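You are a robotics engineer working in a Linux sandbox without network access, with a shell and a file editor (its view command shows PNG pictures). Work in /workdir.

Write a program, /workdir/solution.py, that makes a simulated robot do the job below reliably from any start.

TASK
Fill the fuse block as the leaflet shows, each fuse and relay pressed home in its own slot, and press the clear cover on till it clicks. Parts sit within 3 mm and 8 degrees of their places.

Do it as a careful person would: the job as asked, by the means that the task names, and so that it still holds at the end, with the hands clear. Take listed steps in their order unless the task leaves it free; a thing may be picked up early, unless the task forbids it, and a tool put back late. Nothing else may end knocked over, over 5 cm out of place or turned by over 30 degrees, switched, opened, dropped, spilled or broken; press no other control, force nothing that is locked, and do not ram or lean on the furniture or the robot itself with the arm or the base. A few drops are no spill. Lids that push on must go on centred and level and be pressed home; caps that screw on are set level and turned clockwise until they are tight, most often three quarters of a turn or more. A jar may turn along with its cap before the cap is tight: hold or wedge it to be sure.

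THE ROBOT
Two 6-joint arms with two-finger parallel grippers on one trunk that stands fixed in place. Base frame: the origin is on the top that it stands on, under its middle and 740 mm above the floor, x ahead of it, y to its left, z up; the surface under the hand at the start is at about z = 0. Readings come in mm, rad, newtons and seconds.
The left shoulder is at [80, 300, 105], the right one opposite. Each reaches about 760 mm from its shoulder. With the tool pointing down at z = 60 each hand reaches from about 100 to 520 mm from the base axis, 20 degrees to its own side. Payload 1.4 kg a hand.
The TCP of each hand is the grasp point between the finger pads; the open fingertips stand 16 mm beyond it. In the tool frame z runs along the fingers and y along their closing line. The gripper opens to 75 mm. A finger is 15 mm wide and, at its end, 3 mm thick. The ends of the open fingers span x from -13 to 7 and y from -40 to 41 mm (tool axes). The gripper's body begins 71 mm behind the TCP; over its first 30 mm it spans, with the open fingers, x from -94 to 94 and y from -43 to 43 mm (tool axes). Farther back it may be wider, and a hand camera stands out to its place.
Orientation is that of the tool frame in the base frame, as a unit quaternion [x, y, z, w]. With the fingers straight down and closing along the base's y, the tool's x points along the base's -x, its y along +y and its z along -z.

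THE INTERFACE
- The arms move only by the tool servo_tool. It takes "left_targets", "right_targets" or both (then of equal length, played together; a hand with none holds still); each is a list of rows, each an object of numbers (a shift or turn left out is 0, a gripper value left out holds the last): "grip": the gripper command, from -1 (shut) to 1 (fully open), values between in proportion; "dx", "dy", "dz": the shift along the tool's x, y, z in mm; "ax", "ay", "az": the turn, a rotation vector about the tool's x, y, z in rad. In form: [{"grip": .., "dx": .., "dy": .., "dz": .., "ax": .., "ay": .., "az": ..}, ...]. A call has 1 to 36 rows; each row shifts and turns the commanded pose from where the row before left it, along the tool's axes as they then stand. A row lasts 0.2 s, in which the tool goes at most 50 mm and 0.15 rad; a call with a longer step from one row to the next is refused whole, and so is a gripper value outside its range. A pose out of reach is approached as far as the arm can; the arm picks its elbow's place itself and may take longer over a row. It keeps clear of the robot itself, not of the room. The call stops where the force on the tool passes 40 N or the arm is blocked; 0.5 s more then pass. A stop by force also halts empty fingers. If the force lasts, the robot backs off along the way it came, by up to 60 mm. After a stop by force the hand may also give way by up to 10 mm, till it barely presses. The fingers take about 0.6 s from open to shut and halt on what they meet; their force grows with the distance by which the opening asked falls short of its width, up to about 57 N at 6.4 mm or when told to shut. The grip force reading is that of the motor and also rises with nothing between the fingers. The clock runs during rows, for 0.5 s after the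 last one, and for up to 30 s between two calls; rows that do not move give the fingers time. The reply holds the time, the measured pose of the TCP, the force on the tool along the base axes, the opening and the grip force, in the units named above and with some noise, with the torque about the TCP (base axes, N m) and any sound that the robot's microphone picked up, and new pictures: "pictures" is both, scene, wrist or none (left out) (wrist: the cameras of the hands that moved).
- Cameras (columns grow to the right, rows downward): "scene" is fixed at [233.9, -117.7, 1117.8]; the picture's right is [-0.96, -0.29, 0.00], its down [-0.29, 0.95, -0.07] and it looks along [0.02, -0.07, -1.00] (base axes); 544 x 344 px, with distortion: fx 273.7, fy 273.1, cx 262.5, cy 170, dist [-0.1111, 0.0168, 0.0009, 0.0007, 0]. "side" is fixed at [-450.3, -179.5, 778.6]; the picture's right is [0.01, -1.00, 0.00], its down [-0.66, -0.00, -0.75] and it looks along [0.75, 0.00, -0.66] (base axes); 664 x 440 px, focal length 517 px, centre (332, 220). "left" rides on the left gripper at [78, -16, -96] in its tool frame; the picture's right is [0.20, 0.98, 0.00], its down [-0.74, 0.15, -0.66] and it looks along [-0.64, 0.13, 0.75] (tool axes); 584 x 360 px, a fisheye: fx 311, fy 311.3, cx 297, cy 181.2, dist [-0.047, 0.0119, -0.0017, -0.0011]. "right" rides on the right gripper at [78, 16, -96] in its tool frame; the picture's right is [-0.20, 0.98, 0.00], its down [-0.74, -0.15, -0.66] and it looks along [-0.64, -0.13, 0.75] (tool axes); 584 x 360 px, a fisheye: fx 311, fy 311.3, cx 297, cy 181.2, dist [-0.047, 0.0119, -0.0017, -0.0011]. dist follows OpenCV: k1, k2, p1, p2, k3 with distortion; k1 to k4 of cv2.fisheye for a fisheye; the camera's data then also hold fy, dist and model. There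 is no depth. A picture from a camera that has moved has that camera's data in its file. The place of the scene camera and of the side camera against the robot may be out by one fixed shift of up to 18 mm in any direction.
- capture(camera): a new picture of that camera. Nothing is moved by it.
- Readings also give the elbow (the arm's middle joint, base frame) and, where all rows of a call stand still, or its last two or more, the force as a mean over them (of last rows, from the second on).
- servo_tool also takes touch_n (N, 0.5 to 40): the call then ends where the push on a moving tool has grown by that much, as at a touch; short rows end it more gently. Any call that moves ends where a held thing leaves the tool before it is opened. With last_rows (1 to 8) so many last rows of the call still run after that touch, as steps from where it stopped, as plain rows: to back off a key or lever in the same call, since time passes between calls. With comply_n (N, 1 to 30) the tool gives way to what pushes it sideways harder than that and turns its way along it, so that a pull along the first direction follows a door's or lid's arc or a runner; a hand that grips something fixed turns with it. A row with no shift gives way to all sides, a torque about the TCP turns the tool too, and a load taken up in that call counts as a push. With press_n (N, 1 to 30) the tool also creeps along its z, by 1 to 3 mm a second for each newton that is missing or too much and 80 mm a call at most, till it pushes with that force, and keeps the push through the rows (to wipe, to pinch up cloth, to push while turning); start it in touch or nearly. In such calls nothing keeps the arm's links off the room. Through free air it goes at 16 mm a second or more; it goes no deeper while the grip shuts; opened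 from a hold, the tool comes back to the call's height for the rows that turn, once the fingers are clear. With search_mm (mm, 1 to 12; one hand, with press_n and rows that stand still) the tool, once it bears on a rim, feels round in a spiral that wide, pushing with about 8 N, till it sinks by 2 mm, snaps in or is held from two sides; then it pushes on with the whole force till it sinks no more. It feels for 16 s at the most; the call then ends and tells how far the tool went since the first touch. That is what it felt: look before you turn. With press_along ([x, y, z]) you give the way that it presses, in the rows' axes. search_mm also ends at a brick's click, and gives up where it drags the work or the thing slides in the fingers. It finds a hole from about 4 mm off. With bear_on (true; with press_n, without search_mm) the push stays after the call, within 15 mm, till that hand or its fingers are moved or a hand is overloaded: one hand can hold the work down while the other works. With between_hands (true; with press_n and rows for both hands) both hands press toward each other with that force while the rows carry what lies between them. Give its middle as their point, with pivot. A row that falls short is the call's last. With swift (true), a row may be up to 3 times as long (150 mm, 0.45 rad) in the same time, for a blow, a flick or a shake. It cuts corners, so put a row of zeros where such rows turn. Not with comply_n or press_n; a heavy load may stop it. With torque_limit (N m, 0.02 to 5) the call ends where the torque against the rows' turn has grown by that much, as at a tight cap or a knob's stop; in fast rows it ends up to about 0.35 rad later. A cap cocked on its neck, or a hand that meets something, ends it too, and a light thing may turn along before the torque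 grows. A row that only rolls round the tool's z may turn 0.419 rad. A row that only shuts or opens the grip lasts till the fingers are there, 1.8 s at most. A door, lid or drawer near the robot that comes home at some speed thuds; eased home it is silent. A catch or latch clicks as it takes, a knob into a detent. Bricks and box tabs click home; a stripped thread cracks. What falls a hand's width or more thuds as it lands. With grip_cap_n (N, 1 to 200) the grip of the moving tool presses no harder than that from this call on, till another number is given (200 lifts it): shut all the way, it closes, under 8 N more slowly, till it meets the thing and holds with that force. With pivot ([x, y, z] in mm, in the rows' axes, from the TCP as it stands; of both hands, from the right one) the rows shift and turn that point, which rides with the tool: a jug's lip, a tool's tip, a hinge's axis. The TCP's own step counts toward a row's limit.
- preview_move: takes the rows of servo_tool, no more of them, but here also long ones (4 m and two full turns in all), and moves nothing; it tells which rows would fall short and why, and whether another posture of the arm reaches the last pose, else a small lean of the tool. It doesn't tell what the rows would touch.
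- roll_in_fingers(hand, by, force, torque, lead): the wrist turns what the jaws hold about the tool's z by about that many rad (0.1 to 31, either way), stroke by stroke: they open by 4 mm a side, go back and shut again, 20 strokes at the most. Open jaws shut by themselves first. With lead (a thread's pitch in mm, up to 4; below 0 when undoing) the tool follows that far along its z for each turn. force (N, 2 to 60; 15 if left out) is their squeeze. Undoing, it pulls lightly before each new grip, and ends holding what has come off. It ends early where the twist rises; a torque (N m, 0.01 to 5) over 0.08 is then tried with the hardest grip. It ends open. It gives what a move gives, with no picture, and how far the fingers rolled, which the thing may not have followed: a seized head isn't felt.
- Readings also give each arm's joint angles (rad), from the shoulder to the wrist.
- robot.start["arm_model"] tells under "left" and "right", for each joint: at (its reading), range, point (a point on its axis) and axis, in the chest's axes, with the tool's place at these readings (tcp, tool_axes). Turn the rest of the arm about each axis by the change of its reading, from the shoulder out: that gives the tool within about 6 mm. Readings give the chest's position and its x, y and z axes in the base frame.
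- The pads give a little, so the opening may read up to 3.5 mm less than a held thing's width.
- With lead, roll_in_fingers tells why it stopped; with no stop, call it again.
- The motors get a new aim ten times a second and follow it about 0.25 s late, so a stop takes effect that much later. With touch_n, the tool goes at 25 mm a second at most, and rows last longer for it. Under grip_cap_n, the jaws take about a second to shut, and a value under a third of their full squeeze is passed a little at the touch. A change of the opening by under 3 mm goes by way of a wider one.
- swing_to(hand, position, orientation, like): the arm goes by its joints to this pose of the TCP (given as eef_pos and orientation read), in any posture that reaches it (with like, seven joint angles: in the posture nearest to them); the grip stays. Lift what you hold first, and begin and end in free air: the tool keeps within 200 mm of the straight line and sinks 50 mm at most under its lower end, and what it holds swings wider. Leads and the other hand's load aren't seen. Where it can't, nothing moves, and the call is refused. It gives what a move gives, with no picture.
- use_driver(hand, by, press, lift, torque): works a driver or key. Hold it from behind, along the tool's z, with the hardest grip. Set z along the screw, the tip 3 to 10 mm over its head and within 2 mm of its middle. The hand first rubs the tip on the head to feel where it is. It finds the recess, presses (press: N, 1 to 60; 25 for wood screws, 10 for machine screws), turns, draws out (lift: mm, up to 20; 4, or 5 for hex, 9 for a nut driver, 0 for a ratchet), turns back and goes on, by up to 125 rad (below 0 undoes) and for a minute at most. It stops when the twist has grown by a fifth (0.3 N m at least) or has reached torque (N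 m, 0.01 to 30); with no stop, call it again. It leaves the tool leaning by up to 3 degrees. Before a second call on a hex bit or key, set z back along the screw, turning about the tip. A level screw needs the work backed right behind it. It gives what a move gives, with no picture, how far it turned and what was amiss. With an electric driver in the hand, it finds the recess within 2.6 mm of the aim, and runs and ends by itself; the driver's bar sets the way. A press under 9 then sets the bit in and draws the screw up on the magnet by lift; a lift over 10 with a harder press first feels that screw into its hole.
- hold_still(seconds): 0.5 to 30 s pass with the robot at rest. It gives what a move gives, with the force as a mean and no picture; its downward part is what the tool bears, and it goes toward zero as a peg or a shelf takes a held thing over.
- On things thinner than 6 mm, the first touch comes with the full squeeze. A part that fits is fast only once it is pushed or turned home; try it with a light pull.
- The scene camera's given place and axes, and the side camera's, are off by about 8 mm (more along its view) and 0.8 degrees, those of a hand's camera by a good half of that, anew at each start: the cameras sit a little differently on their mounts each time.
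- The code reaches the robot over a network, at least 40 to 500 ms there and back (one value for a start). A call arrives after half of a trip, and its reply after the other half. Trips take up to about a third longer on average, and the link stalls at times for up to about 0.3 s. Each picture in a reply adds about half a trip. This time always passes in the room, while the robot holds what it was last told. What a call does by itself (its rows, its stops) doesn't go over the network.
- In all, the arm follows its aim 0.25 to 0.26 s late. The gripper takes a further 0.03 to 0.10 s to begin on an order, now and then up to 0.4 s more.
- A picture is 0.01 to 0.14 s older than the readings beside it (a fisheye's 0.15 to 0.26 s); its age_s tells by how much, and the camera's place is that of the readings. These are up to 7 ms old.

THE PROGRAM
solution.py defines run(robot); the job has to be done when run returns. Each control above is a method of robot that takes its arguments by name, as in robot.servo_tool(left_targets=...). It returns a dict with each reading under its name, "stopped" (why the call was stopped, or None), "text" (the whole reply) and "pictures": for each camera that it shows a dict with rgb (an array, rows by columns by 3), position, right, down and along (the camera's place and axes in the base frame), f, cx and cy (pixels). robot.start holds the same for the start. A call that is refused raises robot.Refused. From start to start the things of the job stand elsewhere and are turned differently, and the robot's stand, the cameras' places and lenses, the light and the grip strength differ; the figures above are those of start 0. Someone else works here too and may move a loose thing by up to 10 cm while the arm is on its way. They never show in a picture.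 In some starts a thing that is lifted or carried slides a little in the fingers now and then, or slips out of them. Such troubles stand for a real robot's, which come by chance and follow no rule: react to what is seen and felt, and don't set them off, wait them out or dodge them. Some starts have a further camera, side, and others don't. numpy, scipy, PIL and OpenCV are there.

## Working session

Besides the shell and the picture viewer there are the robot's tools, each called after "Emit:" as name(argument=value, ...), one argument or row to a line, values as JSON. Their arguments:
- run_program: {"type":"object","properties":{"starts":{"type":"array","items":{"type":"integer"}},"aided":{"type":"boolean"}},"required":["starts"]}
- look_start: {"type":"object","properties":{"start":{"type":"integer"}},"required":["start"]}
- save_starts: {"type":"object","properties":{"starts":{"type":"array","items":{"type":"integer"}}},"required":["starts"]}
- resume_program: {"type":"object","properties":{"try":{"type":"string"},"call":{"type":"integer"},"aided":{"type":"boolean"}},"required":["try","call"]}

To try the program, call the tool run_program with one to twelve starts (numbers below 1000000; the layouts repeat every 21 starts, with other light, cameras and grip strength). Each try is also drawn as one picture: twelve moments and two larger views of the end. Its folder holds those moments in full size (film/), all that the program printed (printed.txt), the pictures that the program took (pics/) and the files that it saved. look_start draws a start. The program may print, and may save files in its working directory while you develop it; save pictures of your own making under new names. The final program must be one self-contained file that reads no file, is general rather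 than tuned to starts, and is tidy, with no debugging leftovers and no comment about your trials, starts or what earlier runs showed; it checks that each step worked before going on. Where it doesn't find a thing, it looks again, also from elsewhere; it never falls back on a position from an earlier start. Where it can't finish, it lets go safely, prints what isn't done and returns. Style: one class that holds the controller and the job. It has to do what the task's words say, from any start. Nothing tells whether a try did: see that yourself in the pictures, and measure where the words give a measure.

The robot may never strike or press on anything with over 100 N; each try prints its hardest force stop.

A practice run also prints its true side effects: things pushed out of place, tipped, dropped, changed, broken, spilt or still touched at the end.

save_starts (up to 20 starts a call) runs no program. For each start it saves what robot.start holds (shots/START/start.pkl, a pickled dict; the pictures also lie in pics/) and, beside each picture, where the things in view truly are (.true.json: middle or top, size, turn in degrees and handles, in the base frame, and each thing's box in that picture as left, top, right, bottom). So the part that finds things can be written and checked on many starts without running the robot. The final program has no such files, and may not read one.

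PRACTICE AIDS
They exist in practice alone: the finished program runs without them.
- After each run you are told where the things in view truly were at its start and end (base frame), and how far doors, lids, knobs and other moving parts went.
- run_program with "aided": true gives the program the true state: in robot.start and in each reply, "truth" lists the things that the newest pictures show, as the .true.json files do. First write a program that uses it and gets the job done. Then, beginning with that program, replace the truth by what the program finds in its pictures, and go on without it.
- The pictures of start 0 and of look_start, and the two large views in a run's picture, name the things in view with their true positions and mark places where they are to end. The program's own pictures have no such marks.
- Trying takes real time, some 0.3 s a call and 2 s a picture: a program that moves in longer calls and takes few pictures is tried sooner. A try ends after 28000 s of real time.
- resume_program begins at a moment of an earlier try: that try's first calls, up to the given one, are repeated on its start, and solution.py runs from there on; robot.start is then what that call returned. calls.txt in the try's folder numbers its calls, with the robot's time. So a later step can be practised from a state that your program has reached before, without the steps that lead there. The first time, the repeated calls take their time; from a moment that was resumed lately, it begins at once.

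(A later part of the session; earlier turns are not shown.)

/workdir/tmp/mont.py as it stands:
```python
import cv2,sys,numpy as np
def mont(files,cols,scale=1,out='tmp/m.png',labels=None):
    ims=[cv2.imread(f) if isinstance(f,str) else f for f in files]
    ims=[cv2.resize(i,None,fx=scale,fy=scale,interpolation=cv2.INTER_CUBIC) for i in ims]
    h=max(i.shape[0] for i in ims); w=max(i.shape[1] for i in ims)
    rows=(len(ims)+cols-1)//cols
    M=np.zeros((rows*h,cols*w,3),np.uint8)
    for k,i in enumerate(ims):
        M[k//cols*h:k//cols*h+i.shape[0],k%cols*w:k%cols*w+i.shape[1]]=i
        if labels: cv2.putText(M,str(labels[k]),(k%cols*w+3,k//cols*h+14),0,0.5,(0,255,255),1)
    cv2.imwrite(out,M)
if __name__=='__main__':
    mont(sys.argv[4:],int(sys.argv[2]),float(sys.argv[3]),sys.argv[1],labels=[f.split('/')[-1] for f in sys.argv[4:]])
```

Emit:
run_program(
  starts=[54,59,43,45,46,53],
  aided=true,
)

```text
start 54: the program ran to its end; ended at 1994 s after 937 calls; force stops 4, the hardest at 42 N; side effects: none; picture: runs/040_start54/film.png
truly, at the start (base frame, mm): red small fuse middle [350.0, -20.0, 22.0], turned 0.0 degrees; blue small fuse middle [201.0, -174.0, 10.0], turned -53.0 degrees; yellow small fuse middle [326.0, -106.0, 13.0], turned 50.0 degrees; blue small fuse middle [407.0, -45.0, 10.0], turned -121.0 degrees; red small fuse middle [232.0, -227.0, 13.0], turned 101.0 degrees; green maxi fuse middle [276.0, 201.0, 5.0], turned -105.0 degrees; orange maxi fuse middle [412.0, 22.0, 5.0], turned -122.0 degrees; green maxi fuse middle [184.0, -26.0, 5.0], turned -11.0 degrees; white cube relay middle [180.0, -314.0, 19.0], turned -100.0 degrees; grey cube relay middle [135.0, -443.0, 19.0], turned 162.0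 degrees; grey cube relay middle [376.0, -424.0, 14.0], turned -73.0 degrees; clear fuse cover middle [501.0, -524.0, 33.0], turned -171.0 degrees; leaflet middle [573.0, -133.0, 133.0], turned -90.0 degrees; relay holder middle [287.0, -516.0, 9.0], turned -94.0 degrees; fuse holder middle [305.0, 50.0, 9.0], turned -90.0 degrees
truly, at the end (base frame, mm): red small fuse middle [94.0, -584.0, 3.0], turned 98.0 degrees; blue small fuse middle [269.0, -185.0, 47.0], turned -90.0 degrees; yellow small fuse middle [152.0, -299.0, 3.0], turned 82.0 degrees; blue small fuse middle [173.0, -258.0, 3.0], turned 131.0 degrees; red small fuse middle [269.0, -150.0, 47.0], turned 90.0 degrees; green maxi fuse middle [276.0, 201.0, 5.0], turned -105.0 degrees; orange maxi fuse middle [426.0, -6.0, 5.0], turned -142.0 degrees; green maxi fuse middle [184.0, -26.0, 5.0], turned -11.0 degrees; white cube relay middle [178.0, -653.0, 19.0], turned 110.0 degrees; grey cube relay middle [135.0, -443.0, 19.0], turned 162.0 degrees; grey cube relay middle [376.0, -424.0, 14.0], turned -73.0 degrees; clear fuse cover middle [501.0, -524.0, 33.0], turned -171.0 degrees; relay holder middle [287.0, -516.0, 9.0], turned -94.0 degrees
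red small: the hand does not get to its place
red small: the hand does not get to its place
red small: the hand does not get to its place
red small: the fingers did not close on it squarely
red small: the hand does not get to its place
blue small: the hand does not get to its place
blue small: the hand does not get to its place
blue small: the arm was stopped on its way
blue small: the hand does not get to its place
yellow small: the hand does not get to its place
yellow small: the hand does not get to its place
red small: the hand does not get to its place
red small: the hand does not get to its place
red small: the hand does not get to its place
red small: the hand does not get to its place
red small: the arm was stopped on its way
blue small: it does not lie as thought
blue small: the fingers did not close on it squarely
blue small: the fingers did not close on it squarely
blue small: the fingers did not close on it squarely
blue small: the fingers did not close on it squarely
yellow small: the arm was stopped on its way
yellow small: the hand does not get to its place
yellow small: it does not click home
yellow small: no hand can take it
Not done: yellow small, blue small, red small, green maxi, orange maxi, green maxi, white relay, grey relay, grey relay, black cover

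start 59: the program ran to its end; ended at 928 s after 442 calls; force stops 0; side effects: none; picture: runs/040_start59/film.png
truly, at the start (base frame, mm): red small fuse middle [257.0, 66.0, 10.0], turned 48.0 degrees; blue small fuse middle [407.0, -122.0, 10.0], turned -154.0 degrees; yellow small fuse middle [103.0, -40.0, 10.0], turned -51.0 degrees; blue small fuse middle [288.0, 42.0, 10.0], turned -175.0 degrees; red small fuse middle [428.0, -70.0, 10.0], turned -25.0 degrees; green maxi fuse middle [146.0, -64.0, 23.0], turned 133.0 degrees; orange maxi fuse middle [264.0, -270.0, 5.0], turned -23.0 degrees; green maxi fuse middle [175.0, 100.0, 5.0], turned -75.0 degrees; white cube relay middle [349.0, -503.0, 19.0], turned 173.0 degrees; grey cube relay middle [515.0, -305.0, 19.0], turned 36.0 degrees; grey cube relay middle [337.0, -404.0, 19.0], turned 104.0 degrees; clear fuse cover middle [681.0, -370.0, 33.0], turned -60.0 degrees; relay holder middle [534.0, -442.0, 9.0], turned -45.0 degrees; leaflet middle [519.0, 29.0, 133.0], turned -46.0 degrees; fuse holder middle [180.0, -32.0, 9.0], turned -45.0 degrees
truly, at the end (base frame, mm): red small fuse middle [395.0, -298.0, 47.0], turned -45.0 degrees; blue small fuse middle [371.0, -273.0, 48.0], turned 135.0 degrees; yellow small fuse middle [346.0, -248.0, 48.0], turned -45.0 degrees; blue small fuse middle [321.0, -224.0, 47.0], turned 135.0 degrees; red small fuse middle [296.0, -199.0, 47.0], turned -45.0 degrees; green maxi fuse middle [327.0, -185.0, 49.0], turned 135.0 degrees; orange maxi fuse middle [368.0, -226.0, 49.0], turned 135.0 degrees; green maxi fuse middle [409.0, -267.0, 48.0], turned 135.0 degrees; white cube relay middle [359.0, -153.0, 52.0], turned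 -45.0 degrees; grey cube relay middle [441.0, -235.0, 52.0], turned -45.0 degrees; grey cube relay middle [400.0, -194.0, 52.0], turned -44.0 degrees; clear fuse cover middle [375.0, -219.0, 66.0], turned 135.0 degrees
blue small: it does not lie as thought
black cover: it does not lie as thought
All parts are home and the cover is on.

start 43: the program ran to its end; ended at 1535 s after 722 calls; force stops 0; side effects: none; picture: runs/040_start43/film.png
truly, at the start (base frame, mm): red small fuse middle [188.0, 159.0, 10.0], turned 19.0 degrees; blue small fuse middle [136.0, -272.0, 10.0], turned 159.0 degrees; yellow small fuse middle [341.0, 185.0, 10.0], turned 144.0 degrees; blue small fuse middle [155.0, -121.0, 10.0], turned 144.0 degrees; red small fuse middle [132.0, 28.0, 10.0], turned 9.0 degrees; green maxi fuse middle [104.0, -107.0, 5.0], turned 39.0 degrees; orange maxi fuse middle [377.0, 120.0, 5.0], turned 39.0 degrees; green maxi fuse middle [403.0, -4.0, 5.0], turned 134.0 degrees; white cube relay middle [310.0, -540.0, 19.0], turned 36.0 degrees; grey cube relay middle [381.0, -116.0, 19.0], turned -143.0 degrees; grey cube relay middle [373.0, -306.0, 19.0], turned 18.0 degrees; clear fuse cover middle [436.0, -454.0, 33.0], turned -104.0 degrees; relay holder middle [215.0, -440.0, 9.0], turned -90.0 degrees; fuse holder middle [255.0, 100.0, 9.0], turned -90.0 degrees; leaflet middle [565.0, -78.0, 133.0], turned -91.0 degrees
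truly, at the end (base frame, mm): red small fuse middle [219.0, -100.0, 48.0], turned -90.0 degrees; blue small fuse middle [219.0, -135.0, 47.0], turned -90.0 degrees; yellow small fuse middle [219.0, -170.0, 47.0], turned 90.0 degrees; blue small fuse middle [219.0, -205.0, 47.0], turned 90.0 degrees; red small fuse middle [219.0, -240.0, 47.0], turned -90.0 degrees; green maxi fuse middle [250.0, -112.0, 48.0], turned 90.0 degrees; orange maxi fuse middle [250.0, -170.0, 48.0], turned 90.0 degrees; green maxi fuse middle [250.0, -228.0, 49.0], turned 90.0 degrees; white cube relay middle [295.0, -112.0, 52.0], turned -91.0 degrees; grey cube relay middle [295.0, -228.0, 52.0], turned -90.0 degrees; grey cube relay middle [295.0, -170.0, 52.0], turned -90.0 degrees; clear fuse cover middle [260.0, -170.0, 66.0], turned 90.0 degrees; relay holder middle [215.0, -440.0, 9.0], turned -90.0 degrees
blue small: the arm was stopped on its way
green maxi: the hand does not get to its place
All parts are home and the cover is on.

start 45: the program ran to its end; ended at 902 s after 454 calls; force stops 0; side effects: none; picture: runs/040_start45/film.png
truly, at the start (base frame, mm): red small fuse middle [295.0, 46.0, 10.0], turned -110.0 degrees; blue small fuse middle [527.0, -206.0, 3.0], turned -143.0 degrees; yellow small fuse middle [76.0, -56.0, 3.0], turned -126.0 degrees; blue small fuse middle [231.0, 11.0, 10.0], turned -14.0 degrees; red small fuse middle [308.0, -39.0, 10.0], turned 87.0 degrees; green maxi fuse middle [413.0, -87.0, 5.0], turned 131.0 degrees; orange maxi fuse middle [349.0, -16.0, 5.0], turned 138.0 degrees; green maxi fuse middle [105.0, -63.0, 5.0], turned -52.0 degrees; white cube relay middle [562.0, -270.0, 19.0], turned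 59.0 degrees; grey cube relay middle [472.0, -140.0, 19.0], turned -11.0 degrees; grey cube relay middle [349.0, -376.0, 19.0], turned 20.0 degrees; clear fuse cover middle [691.0, -374.0, 33.0], turned -27.0 degrees; relay holder middle [534.0, -442.0, 9.0], turned -45.0 degrees; fuse holder middle [180.0, -32.0, 9.0], turned -45.0 degrees; leaflet middle [548.0, 1.0, 133.0], turned -47.0 degrees
truly, at the end (base frame, mm): red small fuse middle [296.0, -199.0, 47.0], turned -45.0 degrees; blue small fuse middle [370.0, -273.0, 47.0], turned -45.0 degrees; yellow small fuse middle [346.0, -248.0, 47.0], turned 135.0 degrees; blue small fuse middle [321.0, -223.0, 47.0], turned -45.0 degrees; red small fuse middle [395.0, -298.0, 47.0], turned 135.0 degrees; green maxi fuse middle [327.0, -185.0, 48.0], turned 135.0 degrees; orange maxi fuse middle [367.0, -226.0, 48.0], turned 135.0 degrees; green maxi fuse middle [409.0, -267.0, 48.0], turned 135.0 degrees; white cube relay middle [359.0, -153.0, 52.0], turned -45.0 degrees; grey cube relay middle [441.0, -235.0, 52.0], turned -45.0 degrees; grey cube relay middle [400.0, -194.0, 52.0], turned -45.0 degrees; clear fuse cover middle [375.0, -219.0, 66.0], turned -45.0 degrees
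All parts are home and the cover is on.

start 46: the program ran to its end; ended at 1361 s after 627 calls; force stops 0; side effects: none; picture: runs/040_start46/film.png
truly, at the start (base frame, mm): red small fuse middle [398.0, -67.0, 10.0], turned -113.0 degrees; blue small fuse middle [187.0, -165.0, 10.0], turned -68.0 degrees; yellow small fuse middle [185.0, 113.0, 10.0], turned 54.0 degrees; blue small fuse middle [364.0, -59.0, 3.0], turned 112.0 degrees; red small fuse middle [247.0, -146.0, 3.0], turned 130.0 degrees; green maxi fuse middle [296.0, 46.0, 5.0], turned 3.0 degrees; orange maxi fuse middle [193.0, 55.0, 5.0], turned 91.0 degrees; green maxi fuse middle [345.0, -20.0, 5.0], turned 166.0 degrees; white cube relay middle [638.0, -447.0, 14.0], turned 150.0 degrees; grey cube relay middle [455.0, -519.0, 19.0], turned -38.0 degrees; grey cube relay middle [458.0, -472.0, 14.0], turned -115.0 degrees; clear fuse cover middle [609.0, -307.0, 33.0], turned 138.0 degrees; fuse holder middle [184.0, -23.0, 9.0], turned -38.0 degrees; leaflet middle [573.0, 7.0, 133.0], turned -45.0 degrees; relay holder middle [534.0, -442.0, 9.0], turned -45.0 degrees
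truly, at the end (base frame, mm): red small fuse middle [296.0, -199.0, 47.0], turned -45.0 degrees; blue small fuse middle [321.0, -224.0, 47.0], turned -45.0 degrees; yellow small fuse middle [346.0, -248.0, 47.0], turned -45.0 degrees; blue small fuse middle [370.0, -273.0, 47.0], turned -45.0 degrees; red small fuse middle [395.0, -298.0, 47.0], turned 135.0 degrees; green maxi fuse middle [409.0, -267.0, 48.0], turned 135.0 degrees; orange maxi fuse middle [368.0, -226.0, 48.0], turned 135.0 degrees; green maxi fuse middle [327.0, -185.0, 48.0], turned 135.0 degrees; white cube relay middle [359.0, -153.0, 52.0], turned -45.0 degrees; grey cube relay middle [400.0, -194.0, 53.0], turned -45.0 degrees; grey cube relay middle [441.0, -235.0, 52.0], turned -45.0 degrees; clear fuse cover middle [375.0, -219.0, 66.0], turned 135.0 degrees; pin holder middle [-336.0, 647.0, 10.0], turned -45.0 degrees
grey relay: it does not lie as thought
All parts are home and the cover is on.

start 53: the program ran to its end; ended at 1085 s after 545 calls; force stops 0; side effects: none; picture: runs/040_start53/film.png
truly, at the start (base frame, mm): red small fuse middle [153.0, -191.0, 10.0], turned 163.0 degrees; blue small fuse middle [308.0, -35.0, 10.0], turned -48.0 degrees; yellow small fuse middle [268.0, -32.0, 10.0], turned -135.0 degrees; blue small fuse middle [255.0, -107.0, 13.0], turned -159.0 degrees; red small fuse middle [83.0, -93.0, 10.0], turned -79.0 degrees; green maxi fuse middle [381.0, -30.0, 5.0], turned -37.0 degrees; orange maxi fuse middle [312.0, 153.0, 5.0], turned -80.0 degrees; green maxi fuse middle [307.0, 56.0, 5.0], turned -116.0 degrees; white cube relay middle [598.0, -540.0, 19.0], turned 145.0 degrees; grey cube relay middle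 [342.0, -448.0, 19.0], turned -100.0 degrees; grey cube relay middle [453.0, -139.0, 19.0], turned -171.0 degrees; clear fuse cover middle [600.0, -302.0, 33.0], turned -43.0 degrees; relay holder middle [499.0, -407.0, 9.0], turned -45.0 degrees; fuse holder middle [145.0, 4.0, 9.0], turned -45.0 degrees; leaflet middle [569.0, 10.0, 133.0], turned -47.0 degrees
truly, at the end (base frame, mm): red small fuse middle [261.0, -163.0, 47.0], turned 135.0 degrees; blue small fuse middle [286.0, -188.0, 47.0], turned -45.0 degrees; yellow small fuse middle [311.0, -213.0, 47.0], turned 135.0 degrees; blue small fuse middle [335.0, -238.0, 47.0], turned 135.0 degrees; red small fuse middle [360.0, -262.0, 47.0], turned -45.0 degrees; green maxi fuse middle [373.0, -232.0, 49.0], turned 135.0 degrees; orange maxi fuse middle [332.0, -191.0, 48.0], turned 135.0 degrees; green maxi fuse middle [291.0, -150.0, 48.0], turned 135.0 degrees; white cube relay middle [323.0, -118.0, 52.0], turned -45.0 degrees; grey cube relay middle [405.0, -200.0, 52.0], turned -45.0 degrees; grey cube relay middle [364.0, -159.0, 52.0], turned -45.0 degrees; clear fuse cover middle [339.0, -184.0, 66.0], turned -45.0 degrees
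red small: the fingers did not close on it squarely
white relay: the arm was stopped on its way
white relay: the arm was stopped on its way
white relay: the arm was stopped on its way
white relay: the arm was stopped on its way
All parts are home and the cover is on.
```

```bash
cd /workdir; grep -v "scan\|peak\|worths\|resolve" runs/040_start54/out.txt | cut -c1-210 | sed -n 1,75p
```

```text
start 00:15:51
SURVEY 24 62
   parts rw[94, -130] rg[204, 69]/90 rg[224, -175] mg[-423, -39]/90 mg[-189, -127]/90 mo[-246, 97]/90 sr[6, -74]/90 sr[-201, 40] sb[-176, 97] sb[-47, -109] sy[-112, 19]/90 cb[305, 191]
MOVE n 86 t 213 red small at [-201.   40.  -19.] right  x 0 0 open 33.10 33.10 HOME [ 70. -41.   0.]
      confirm 0.93 0.59 0.37 0.00 [ 0.24 -0.61 -0.09  0.01 -0.02  0.65]
       T-me [-10.9  -2.4   0.6] yaw 0.0 tilt 0 (me 0)
      miss [ 0.84 -0.5  -1.05]
      miss [-1.22 -1.2   0.18]
      miss [0.86 0.58 1.87]
      closed 17.70 [-0.45 -0.23 -0.72]
      hold down [-37.5 -13.5  18. ] 0.60
      held False 10 moved [-0.   -0.08  0.81] [ 0.09  0.06 -0.09] [0.88 0.09] w 17.70 T-me [-10.7  -3.1   1.4] yaw -92.0 tilt 5 (me 3)
      miss [ 3.25 -7.72 10.32]
      miss [ 2.97 -7.44  9.83]
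RECOVER 134 the hand does not get to its place w 17.70 True
FIND AGAIN 141 red small
   parts rw[94, -130] rg[204, 69]/90 rg[224, -175] mg[-423, -39]/90 mg[-189, -127]/90 mo[-246, 97]/90 sr[6, -74]/90 sr[-195, 56] sb[-176, 97] sb[-47, -109] sy[-112, 19]/90 cb[305, 191]
MOVE n 147 t 382 red small at [-195.   56.  -16.] right  x 0 0 open 33.10 33.10 HOME [ 70. -41.   0.]
      confirm 0.92 0.64 0.33 0.00 [ 0.24  0.41 -0.07 -0.02  0.02  1.7 ]
       T-me [-10.   -2.2   0.1] yaw -9.0 tilt 4 (me 0)
      miss [ 0.62 -1.23  0.9 ]
      miss [ 0.38 -0.14  1.17]
      closed 18.40 [-0.57  0.06 -0.13]
      held False 11 moved [ 0.06 -0.43  0.48] [ 0.21  0.01 -0.04] [0.82 0.43] w 18.20 T-me [-9.2 -2.8 -0. ] yaw -92.0 tilt 4 (me 3)
      miss [-0.12 -1.12 14.62]
      miss [-0.21 -1.18 14.01]
RECOVER 159 the hand does not get to its place w 18.10 True
FIND AGAIN 166 red small
   parts rw[94, -130] rg[204, 69]/90 rg[224, -175] mg[-423, -39]/90 mg[-189, -127]/90 mo[-246, 97]/90 sr[6, -74]/90 sr[-192, 55]/90 sb[-176, 97] sb[-47, -109] sy[-112, 19]/90 cb[305, 191]
MOVE n 172 t 431 red small at [-192.   55.  -41.] right  z 0 0 open 33.00 33.00 to [-6. 32.  3.]
      confirm 0.93 0.76 0.89 0.00 [-0.31  0.09  0.74  0.02 -0.09 -0.02]
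       T-me [-10.6  -2.1   0.6] yaw -6.0 tilt 90 (me 90)
      miss [ 0.09 -0.46  3.27]
      miss [-0.31 -0.6   0.09]
      closed 18.00 [ 0.1   0.36 -0.05]
MOVE n 185 t 458 red small at [ 0. 32.  3.] right  x 40 50 open 33.10 33.10 SLOT [-70. -41.   0.]
      confirm 0.80 0.82 0.35 0.00 [ 3.05 -0.03 -5.62 -0.01 -0.28  0.01]
       T-me [-6.9 -6.7 18.4] yaw 10.0 tilt 90 (me 90)
      miss [-0.31  0.43  8.25]
      miss [0.24 0.77 7.42]
      miss [0.82 0.83 7.2 ]
RECOVER 191 the hand does not get to its place w 32.80 False
FIND AGAIN 192 red small
   parts rw[94, -130] rg[204, 69]/90 rg[224, -175] mg[-423, -39]/90 mg[-189, -127]/90 mo[-246, 97]/90 sr[6, -74]/90 sr[0, 32]/90 sb[-176, 97] sb[-47, -109] sy[-112, 19]/90 cb[305, 191]
MOVE n 199 t 487 red small at [  6. -74. -31.] right askew x 27 25 open 30.98 33.10 to [29. 32.  3.]
      confirm 0.89 0.58 0.89 0.29 [-0.27  0.07  0.44 -0.02 -0.17  0.  ]
       T-me [-11.8  -1.9   0.4] yaw 101.0 tilt 90 (me 90)
      miss [-1.23  0.01 10.16]
      miss [-1.52 -0.84  6.65]
      miss [-3.11 -1.77  2.82]
      ! 207 505 stopped in row 1 (right hand): the force on the tool passed its limit at 40 N (the reading ['stopped in row 1 (right hand): the force on the tool passed its limit at 40 N (the readings are from 
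      closed 21.70 [-2.03 -4.29 -3.19]
RECOVER 208 the fingers did not close on it squarely w 30.90 False
FIND AGAIN 209 red small
   parts rw[94, -130] rg[204, 69]/90 rg[224, -175] mg[-423, -39]/90 mg[-189, -127]/90 mo[-246, 97]/90 sr[7, -88]/90 sr[0, 32]/90 sb[-176, 97] sb[-47, -109] sy[-112, 19]/90 cb[305, 191]
MOVE n 215 t 523 red small at [  7. -88. -41.] right  x 20 20 open 33.10 33.10 to [29. 33.  3.]
      confirm 0.88 0.77 0.90 0.00 [-0.1  -0.03  0.12  0.01 -0.12 -0.01]
       T-me [-11.4  -1.6   0.4] yaw 90.0 tilt 90 (me 90)
      miss [-5.45 -2.18 11.46]
      miss [-6.69 -3.15  8.75]
      miss [-6.98 -2.97  8.22]
RECOVER 221 the hand does not get to its place w 32.70 False
FIND AGAIN 222 red small
   parts rw[94, -130] rg[204, 69]/90 rg[224, -175] mg[-423, -39]/90 mg[-189, -127]/90 mo[-246, 97]/90 sr[7, -88]/90 sr[0, 32]/90 sb[-176, 97] sb[-47, -109] sy[-112, 19]/90 cb[305, 191]
MOVE n 229 t 555 blue small at [-176.   97.  -31.] right  x 0 0 open 33.10 33.10 HOME [ 35. -41.   0.]
      confirm 0.95 0.71 0.13 0.00 [-0.46 -0.26 -0.07 -0.02  0.02  1.55]
       T-me [-10.1  -2.    0.6] yaw -121.0 tilt 0 (me 0)
      miss [-0.94 -0.58  3.26]
      miss [-0.31 -0.55  1.06]
      closed 17.90 [ 0.21 -0.44 -1.  ]
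      held False 12 moved [-1.14 -0.    1.61] [ 0.05 -5.65 -0.07] [0.82 0.05] w 17.90 T-me [-12.3  -1.6   2.5] yaw -89.0 tilt 2 (me 6)
      miss [ 1.63  0.38 12.26]
      miss [ 1.38  0.31 11.97]
RECOVER 241 the hand does not get to its place w 17.90 True
FIND AGAIN 248 blue small
```

View /workdir/runs/040_start54/film.png

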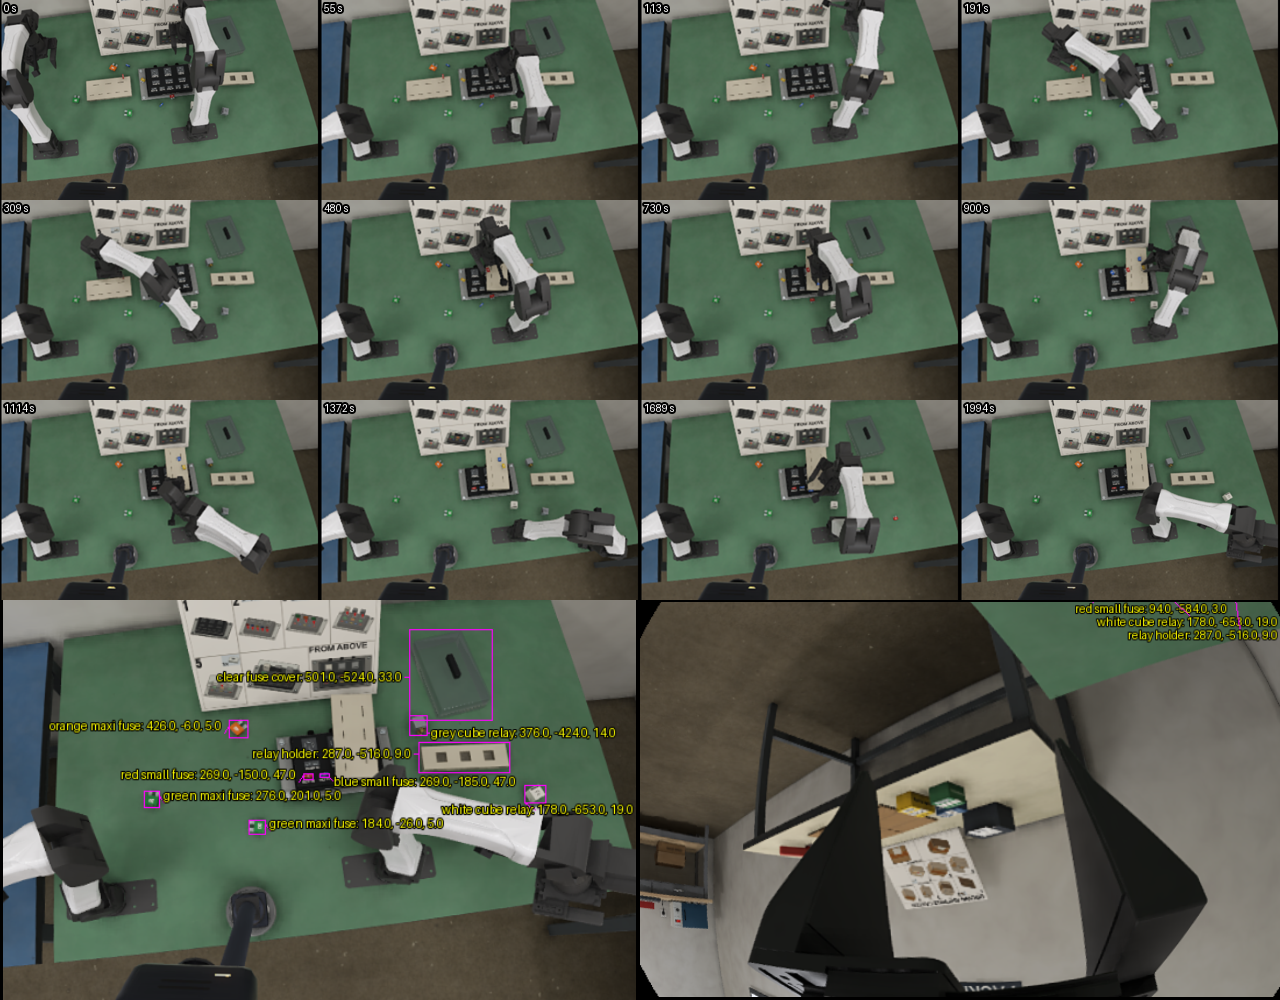

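```bash
cd /workdir; ls; cat build.sh; cat tmp/final.py; wc -l src/*; cat dev3.py
```

```text
__pycache__
build.sh
cam.py
dev.py
dev3.py
devutil.py
e1.py
e2.py
e3.py
exp.py
final.py
flt.sh
job.py
last.sh
pics
runs
shots
solution.py
src
start0
sum.sh
tmp
cd /workdir; cat src/[a-z]_*.py > job.py
"""job.py -> final.py: the program without its logging."""
import re
src = open('/workdir/job.py').read()
src = re.sub(r"^ *self\.(trace|note)\(.*\n", "", src, flags=re.M)
src = re.sub(r"^ *view\.patches = .*\n", "", src, flags=re.M)
src = src.replace("options.append((score, frame, flat, edges, blades, blade_edges, numerals))", "options.append((score, frame, flat))").replace("options[0][:3]", "options[0]")
src = re.sub(r"\n\n+(    # ----)", r"\n\n\1", src)
src = re.sub(r"([^\n])\n(    # ----)", r"\1\n\n\2", src)
open('/workdir/final.py', 'w').write(src)
   343 src/a_head.py
   301 src/b_motion.py
   240 src/c_calib.py
    36 src/d_scene.py
   128 src/e_fit.py
   171 src/f_find.py
   238 src/f_parts.py
   216 src/g_plan.py
   246 src/h_hand.py
   176 src/y_job.py
  2095 total
import sys; sys.path.insert(0,'/workdir')
from devutil import *
from mont import mont
import traceback
def short(x):
    if isinstance(x,(float,np.floating)): return '%.2f'%x
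    return str(x)
class Dev(FuseBlockJob):
    """the job, with a log"""
    def begin(j):
        j.out=open('out.txt','w'); j.log=[]; j.ims=[]; j.labs=[]; j.cur=None
    def p(j,*a): print(*map(short,a),file=j.out,flush=True)
    def trace(j,*a): j.p('     ',*a)
    def note(j,part,what): j.p('      note',what,j.latched,j.tr(part))
    def tr(j,part):
        c=j.middle(part) if not part.carried else apply(j.tool(j.busy)@part.hold,part.shape.middle)
        T=[t for t in j.reply.get('truth',[]) if t['name'].startswith(part.colour) and part.kind.replace('relay','cube') in t['name'] or part.kind=='cover' and 'cover' in t['name']]
        if not T: return ''
        S=part.shape; f=part.frame if not part.carried else j.tool(j.busy)@part.hold; c=apply(f,(S.corners.min(0)+S.corners.max(0))/2)
        t=min(T,key=lambda t: np.linalg.norm(c-t['centre'])); return 'T-me %s yaw %s tilt %s (me %.0f)'%((t['centre']-c).round(1),t['yaw'],t['tilt'],np.arccos(np.clip(f[2,2],-1,1))/DEG)
    def take_reply(j,arm,reply,path=()):
        super().take_reply(arm,reply,path)
        extra=[l for l in reply['text'].split('\n') if l and not l.startswith(('left_','right_','t:','chest','right joints','left joints','left ','right '))]
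        extra=[l for l in extra if not l.startswith(('picture','truth','stops so far'))]+[l for l in reply['text'].split('\n') if l.startswith(('left ','right ')) and 'joints allow' not in l]
        if reply['stopped'] or extra: j.p('      !',j.robot.n,round(reply['t']),(reply['stopped'] or '')[:90],str(extra)[:200],'w',j.width(arm))
    def keep(j,what,part,view,frame,**kw):
        j.log.append(dict(what=what,kind=part.kind,colour=part.colour,frame=frame,view=slim(view),t=j.reply['t'],n=j.robot.n,truth=j.reply.get('truth'),block=j.block,**kw))
        j.ims.append(overlay(j,view,part.shape,frame,*({'cover':(180,0.6)}.get(part.kind,(72,1.5))))); j.labs.append('%d %s'%(j.robot.n,what))
    def confirm(j,part,view):
        f=part.frame; super().confirm(part,view); j.keep('hover',part,view,part.frame,thought=f,flat=part.flat); j.p('      ',j.tr(part))
    def fit_held(j,part,view,doubt,ground=None):
        h0=part.hold; super().fit_held(part,view,doubt,ground); S=part.shape; f=j.tool(view.arm,view.joints)@part.hold
        j.p('      held',ground is not None,getattr(view,'patches',0),'moved',apply(part.hold,S.middle)-apply(h0,S.middle),turn_vector(part.hold[:3,:3]@h0[:3,:3].T)/DEG,np.array(j.agreement([view],S,f)),'w',j.width(view.arm),j.tr(part))
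        j.keep('held',part,view,f,hold0=h0,hold=part.hold,ground=ground,tool=j.tool(view.arm,view.joints))
    def make_move(j,p,m,slot):
        j.p('MOVE n',j.robot.n,'t',round(j.reply['t']),p.colour,p.kind,'at',apply(inverse(j.block),j.middle(p)).round(),m.arm.name,'askew'*(m.pick is not m.grip),'xyz'[np.abs(m.axes[:,1]).argmax()],round(slant(p.frame@m.pick)/DEG),round(slant(m.target.frame@m.grip)/DEG),'open',m.opening,m.release,'HOME' if m.target.slot is slot else 'SLOT' if m.target.slot else 'to',apply(inverse(j.block),m.target.frame[:3,3]).round())
        super().make_move(p,m,slot)
        if p.home: j.p('   HOME',round(j.reply['t']))
    def shut(j,arm):
        a=j.tool(arm); super().shut(arm); j.p('      closed',j.width(arm),(j.tool(arm)-a)[:3,3])
    def recover(j,p,m):
        j.p('RECOVER',j.robot.n,sys.exc_info()[1],'w',j.width(m.arm),p.carried); super().recover(p,m)
    def find_again(j,p):
        j.p('FIND AGAIN',j.robot.n,p.colour,p.kind); super().find_again(p); j.listing()
    def listing(j):
        j.p('   parts',' '.join('%s%s%s%s%s'%(p.kind[0],p.colour[0],apply(inverse(j.block),j.middle(p))[:2].round().astype(int).tolist(),'' if p.sure else '?','' if p.frame[2,2]>.99 else '/%d'%round(np.arccos(np.clip(p.frame[2,2],-1,1))/DEG)) for p in j.parts+[j.cover] if p and not p.home))
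    def survey(j,views):
        j.p('SURVEY',j.robot.n,round(j.reply['t'])); super().survey(views); j.listing()
    def resolve(j,part,views):
        r=super().resolve(part,views); j.log.append(dict(what='resolve',kind=part.kind,colour=part.colour,frame=part.frame,views=[slim(v) for v in views],n=j.robot.n,sure=part.sure,truth=j.reply.get('truth'),block=j.block)); return r
    def work_on(j,slot,last):
        j.checkpoint(); return super().work_on(slot,last)
    def checkpoint(j):
        keep={k:vars(j).pop(k) for k in ('out','ims','labs','log')}; s=[a.sightings for a in j.arms]
        for a in j.arms: a.sightings=[copy.copy(v) for v in a.sightings[:1]]
        try: dump(j,'state_%d.pkl'%j.robot.n)
        finally:
            vars(j).update(keep)
            for a,x in zip(j.arms,s): a.sightings=x
    def finish(j):
        arms=[copy.copy(x) for x in j.arms]
        for x in arms: x.sightings=[]
        pickle.dump(dict(log=j.log,arms=arms,block=j.block,leaflet=j.leaflet,face=j.face,patches=j.face_patches,parts=j.parts,cover=j.cover,holders=j.holders),open('log.pkl','wb'))
        for k in range(0,len(j.ims),35): mont(j.ims[k:k+35],7,1,'m%d.png'%(k//35),j.labs[k:k+35])
        j.p('END',round(j.reply['t']),j.robot.n,'cpu',round(time.process_time()),time.strftime('%H:%M:%S'))
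def whole(robot):
    j=Dev(Spy(robot)); j.begin(); j.p('start',time.strftime('%H:%M:%S'))
    try: j.run()
    except Exception: j.p(traceback.format_exc()); print('crashed')
    j.finish()
def resumed(robot,state):
    j=restore(robot,state,Dev); j.begin(); j.reply=robot.start; j.shyness=getattr(j,'shyness',0)
    for p in j.parts+[j.cover]:
        if p: p.shape=SHAPES[p.kind]
    try: j.fill_block(); j.travel(j.busy,j.busy.parked)
    except Exception: j.p(traceback.format_exc()); print('crashed')
    j.finish()
```

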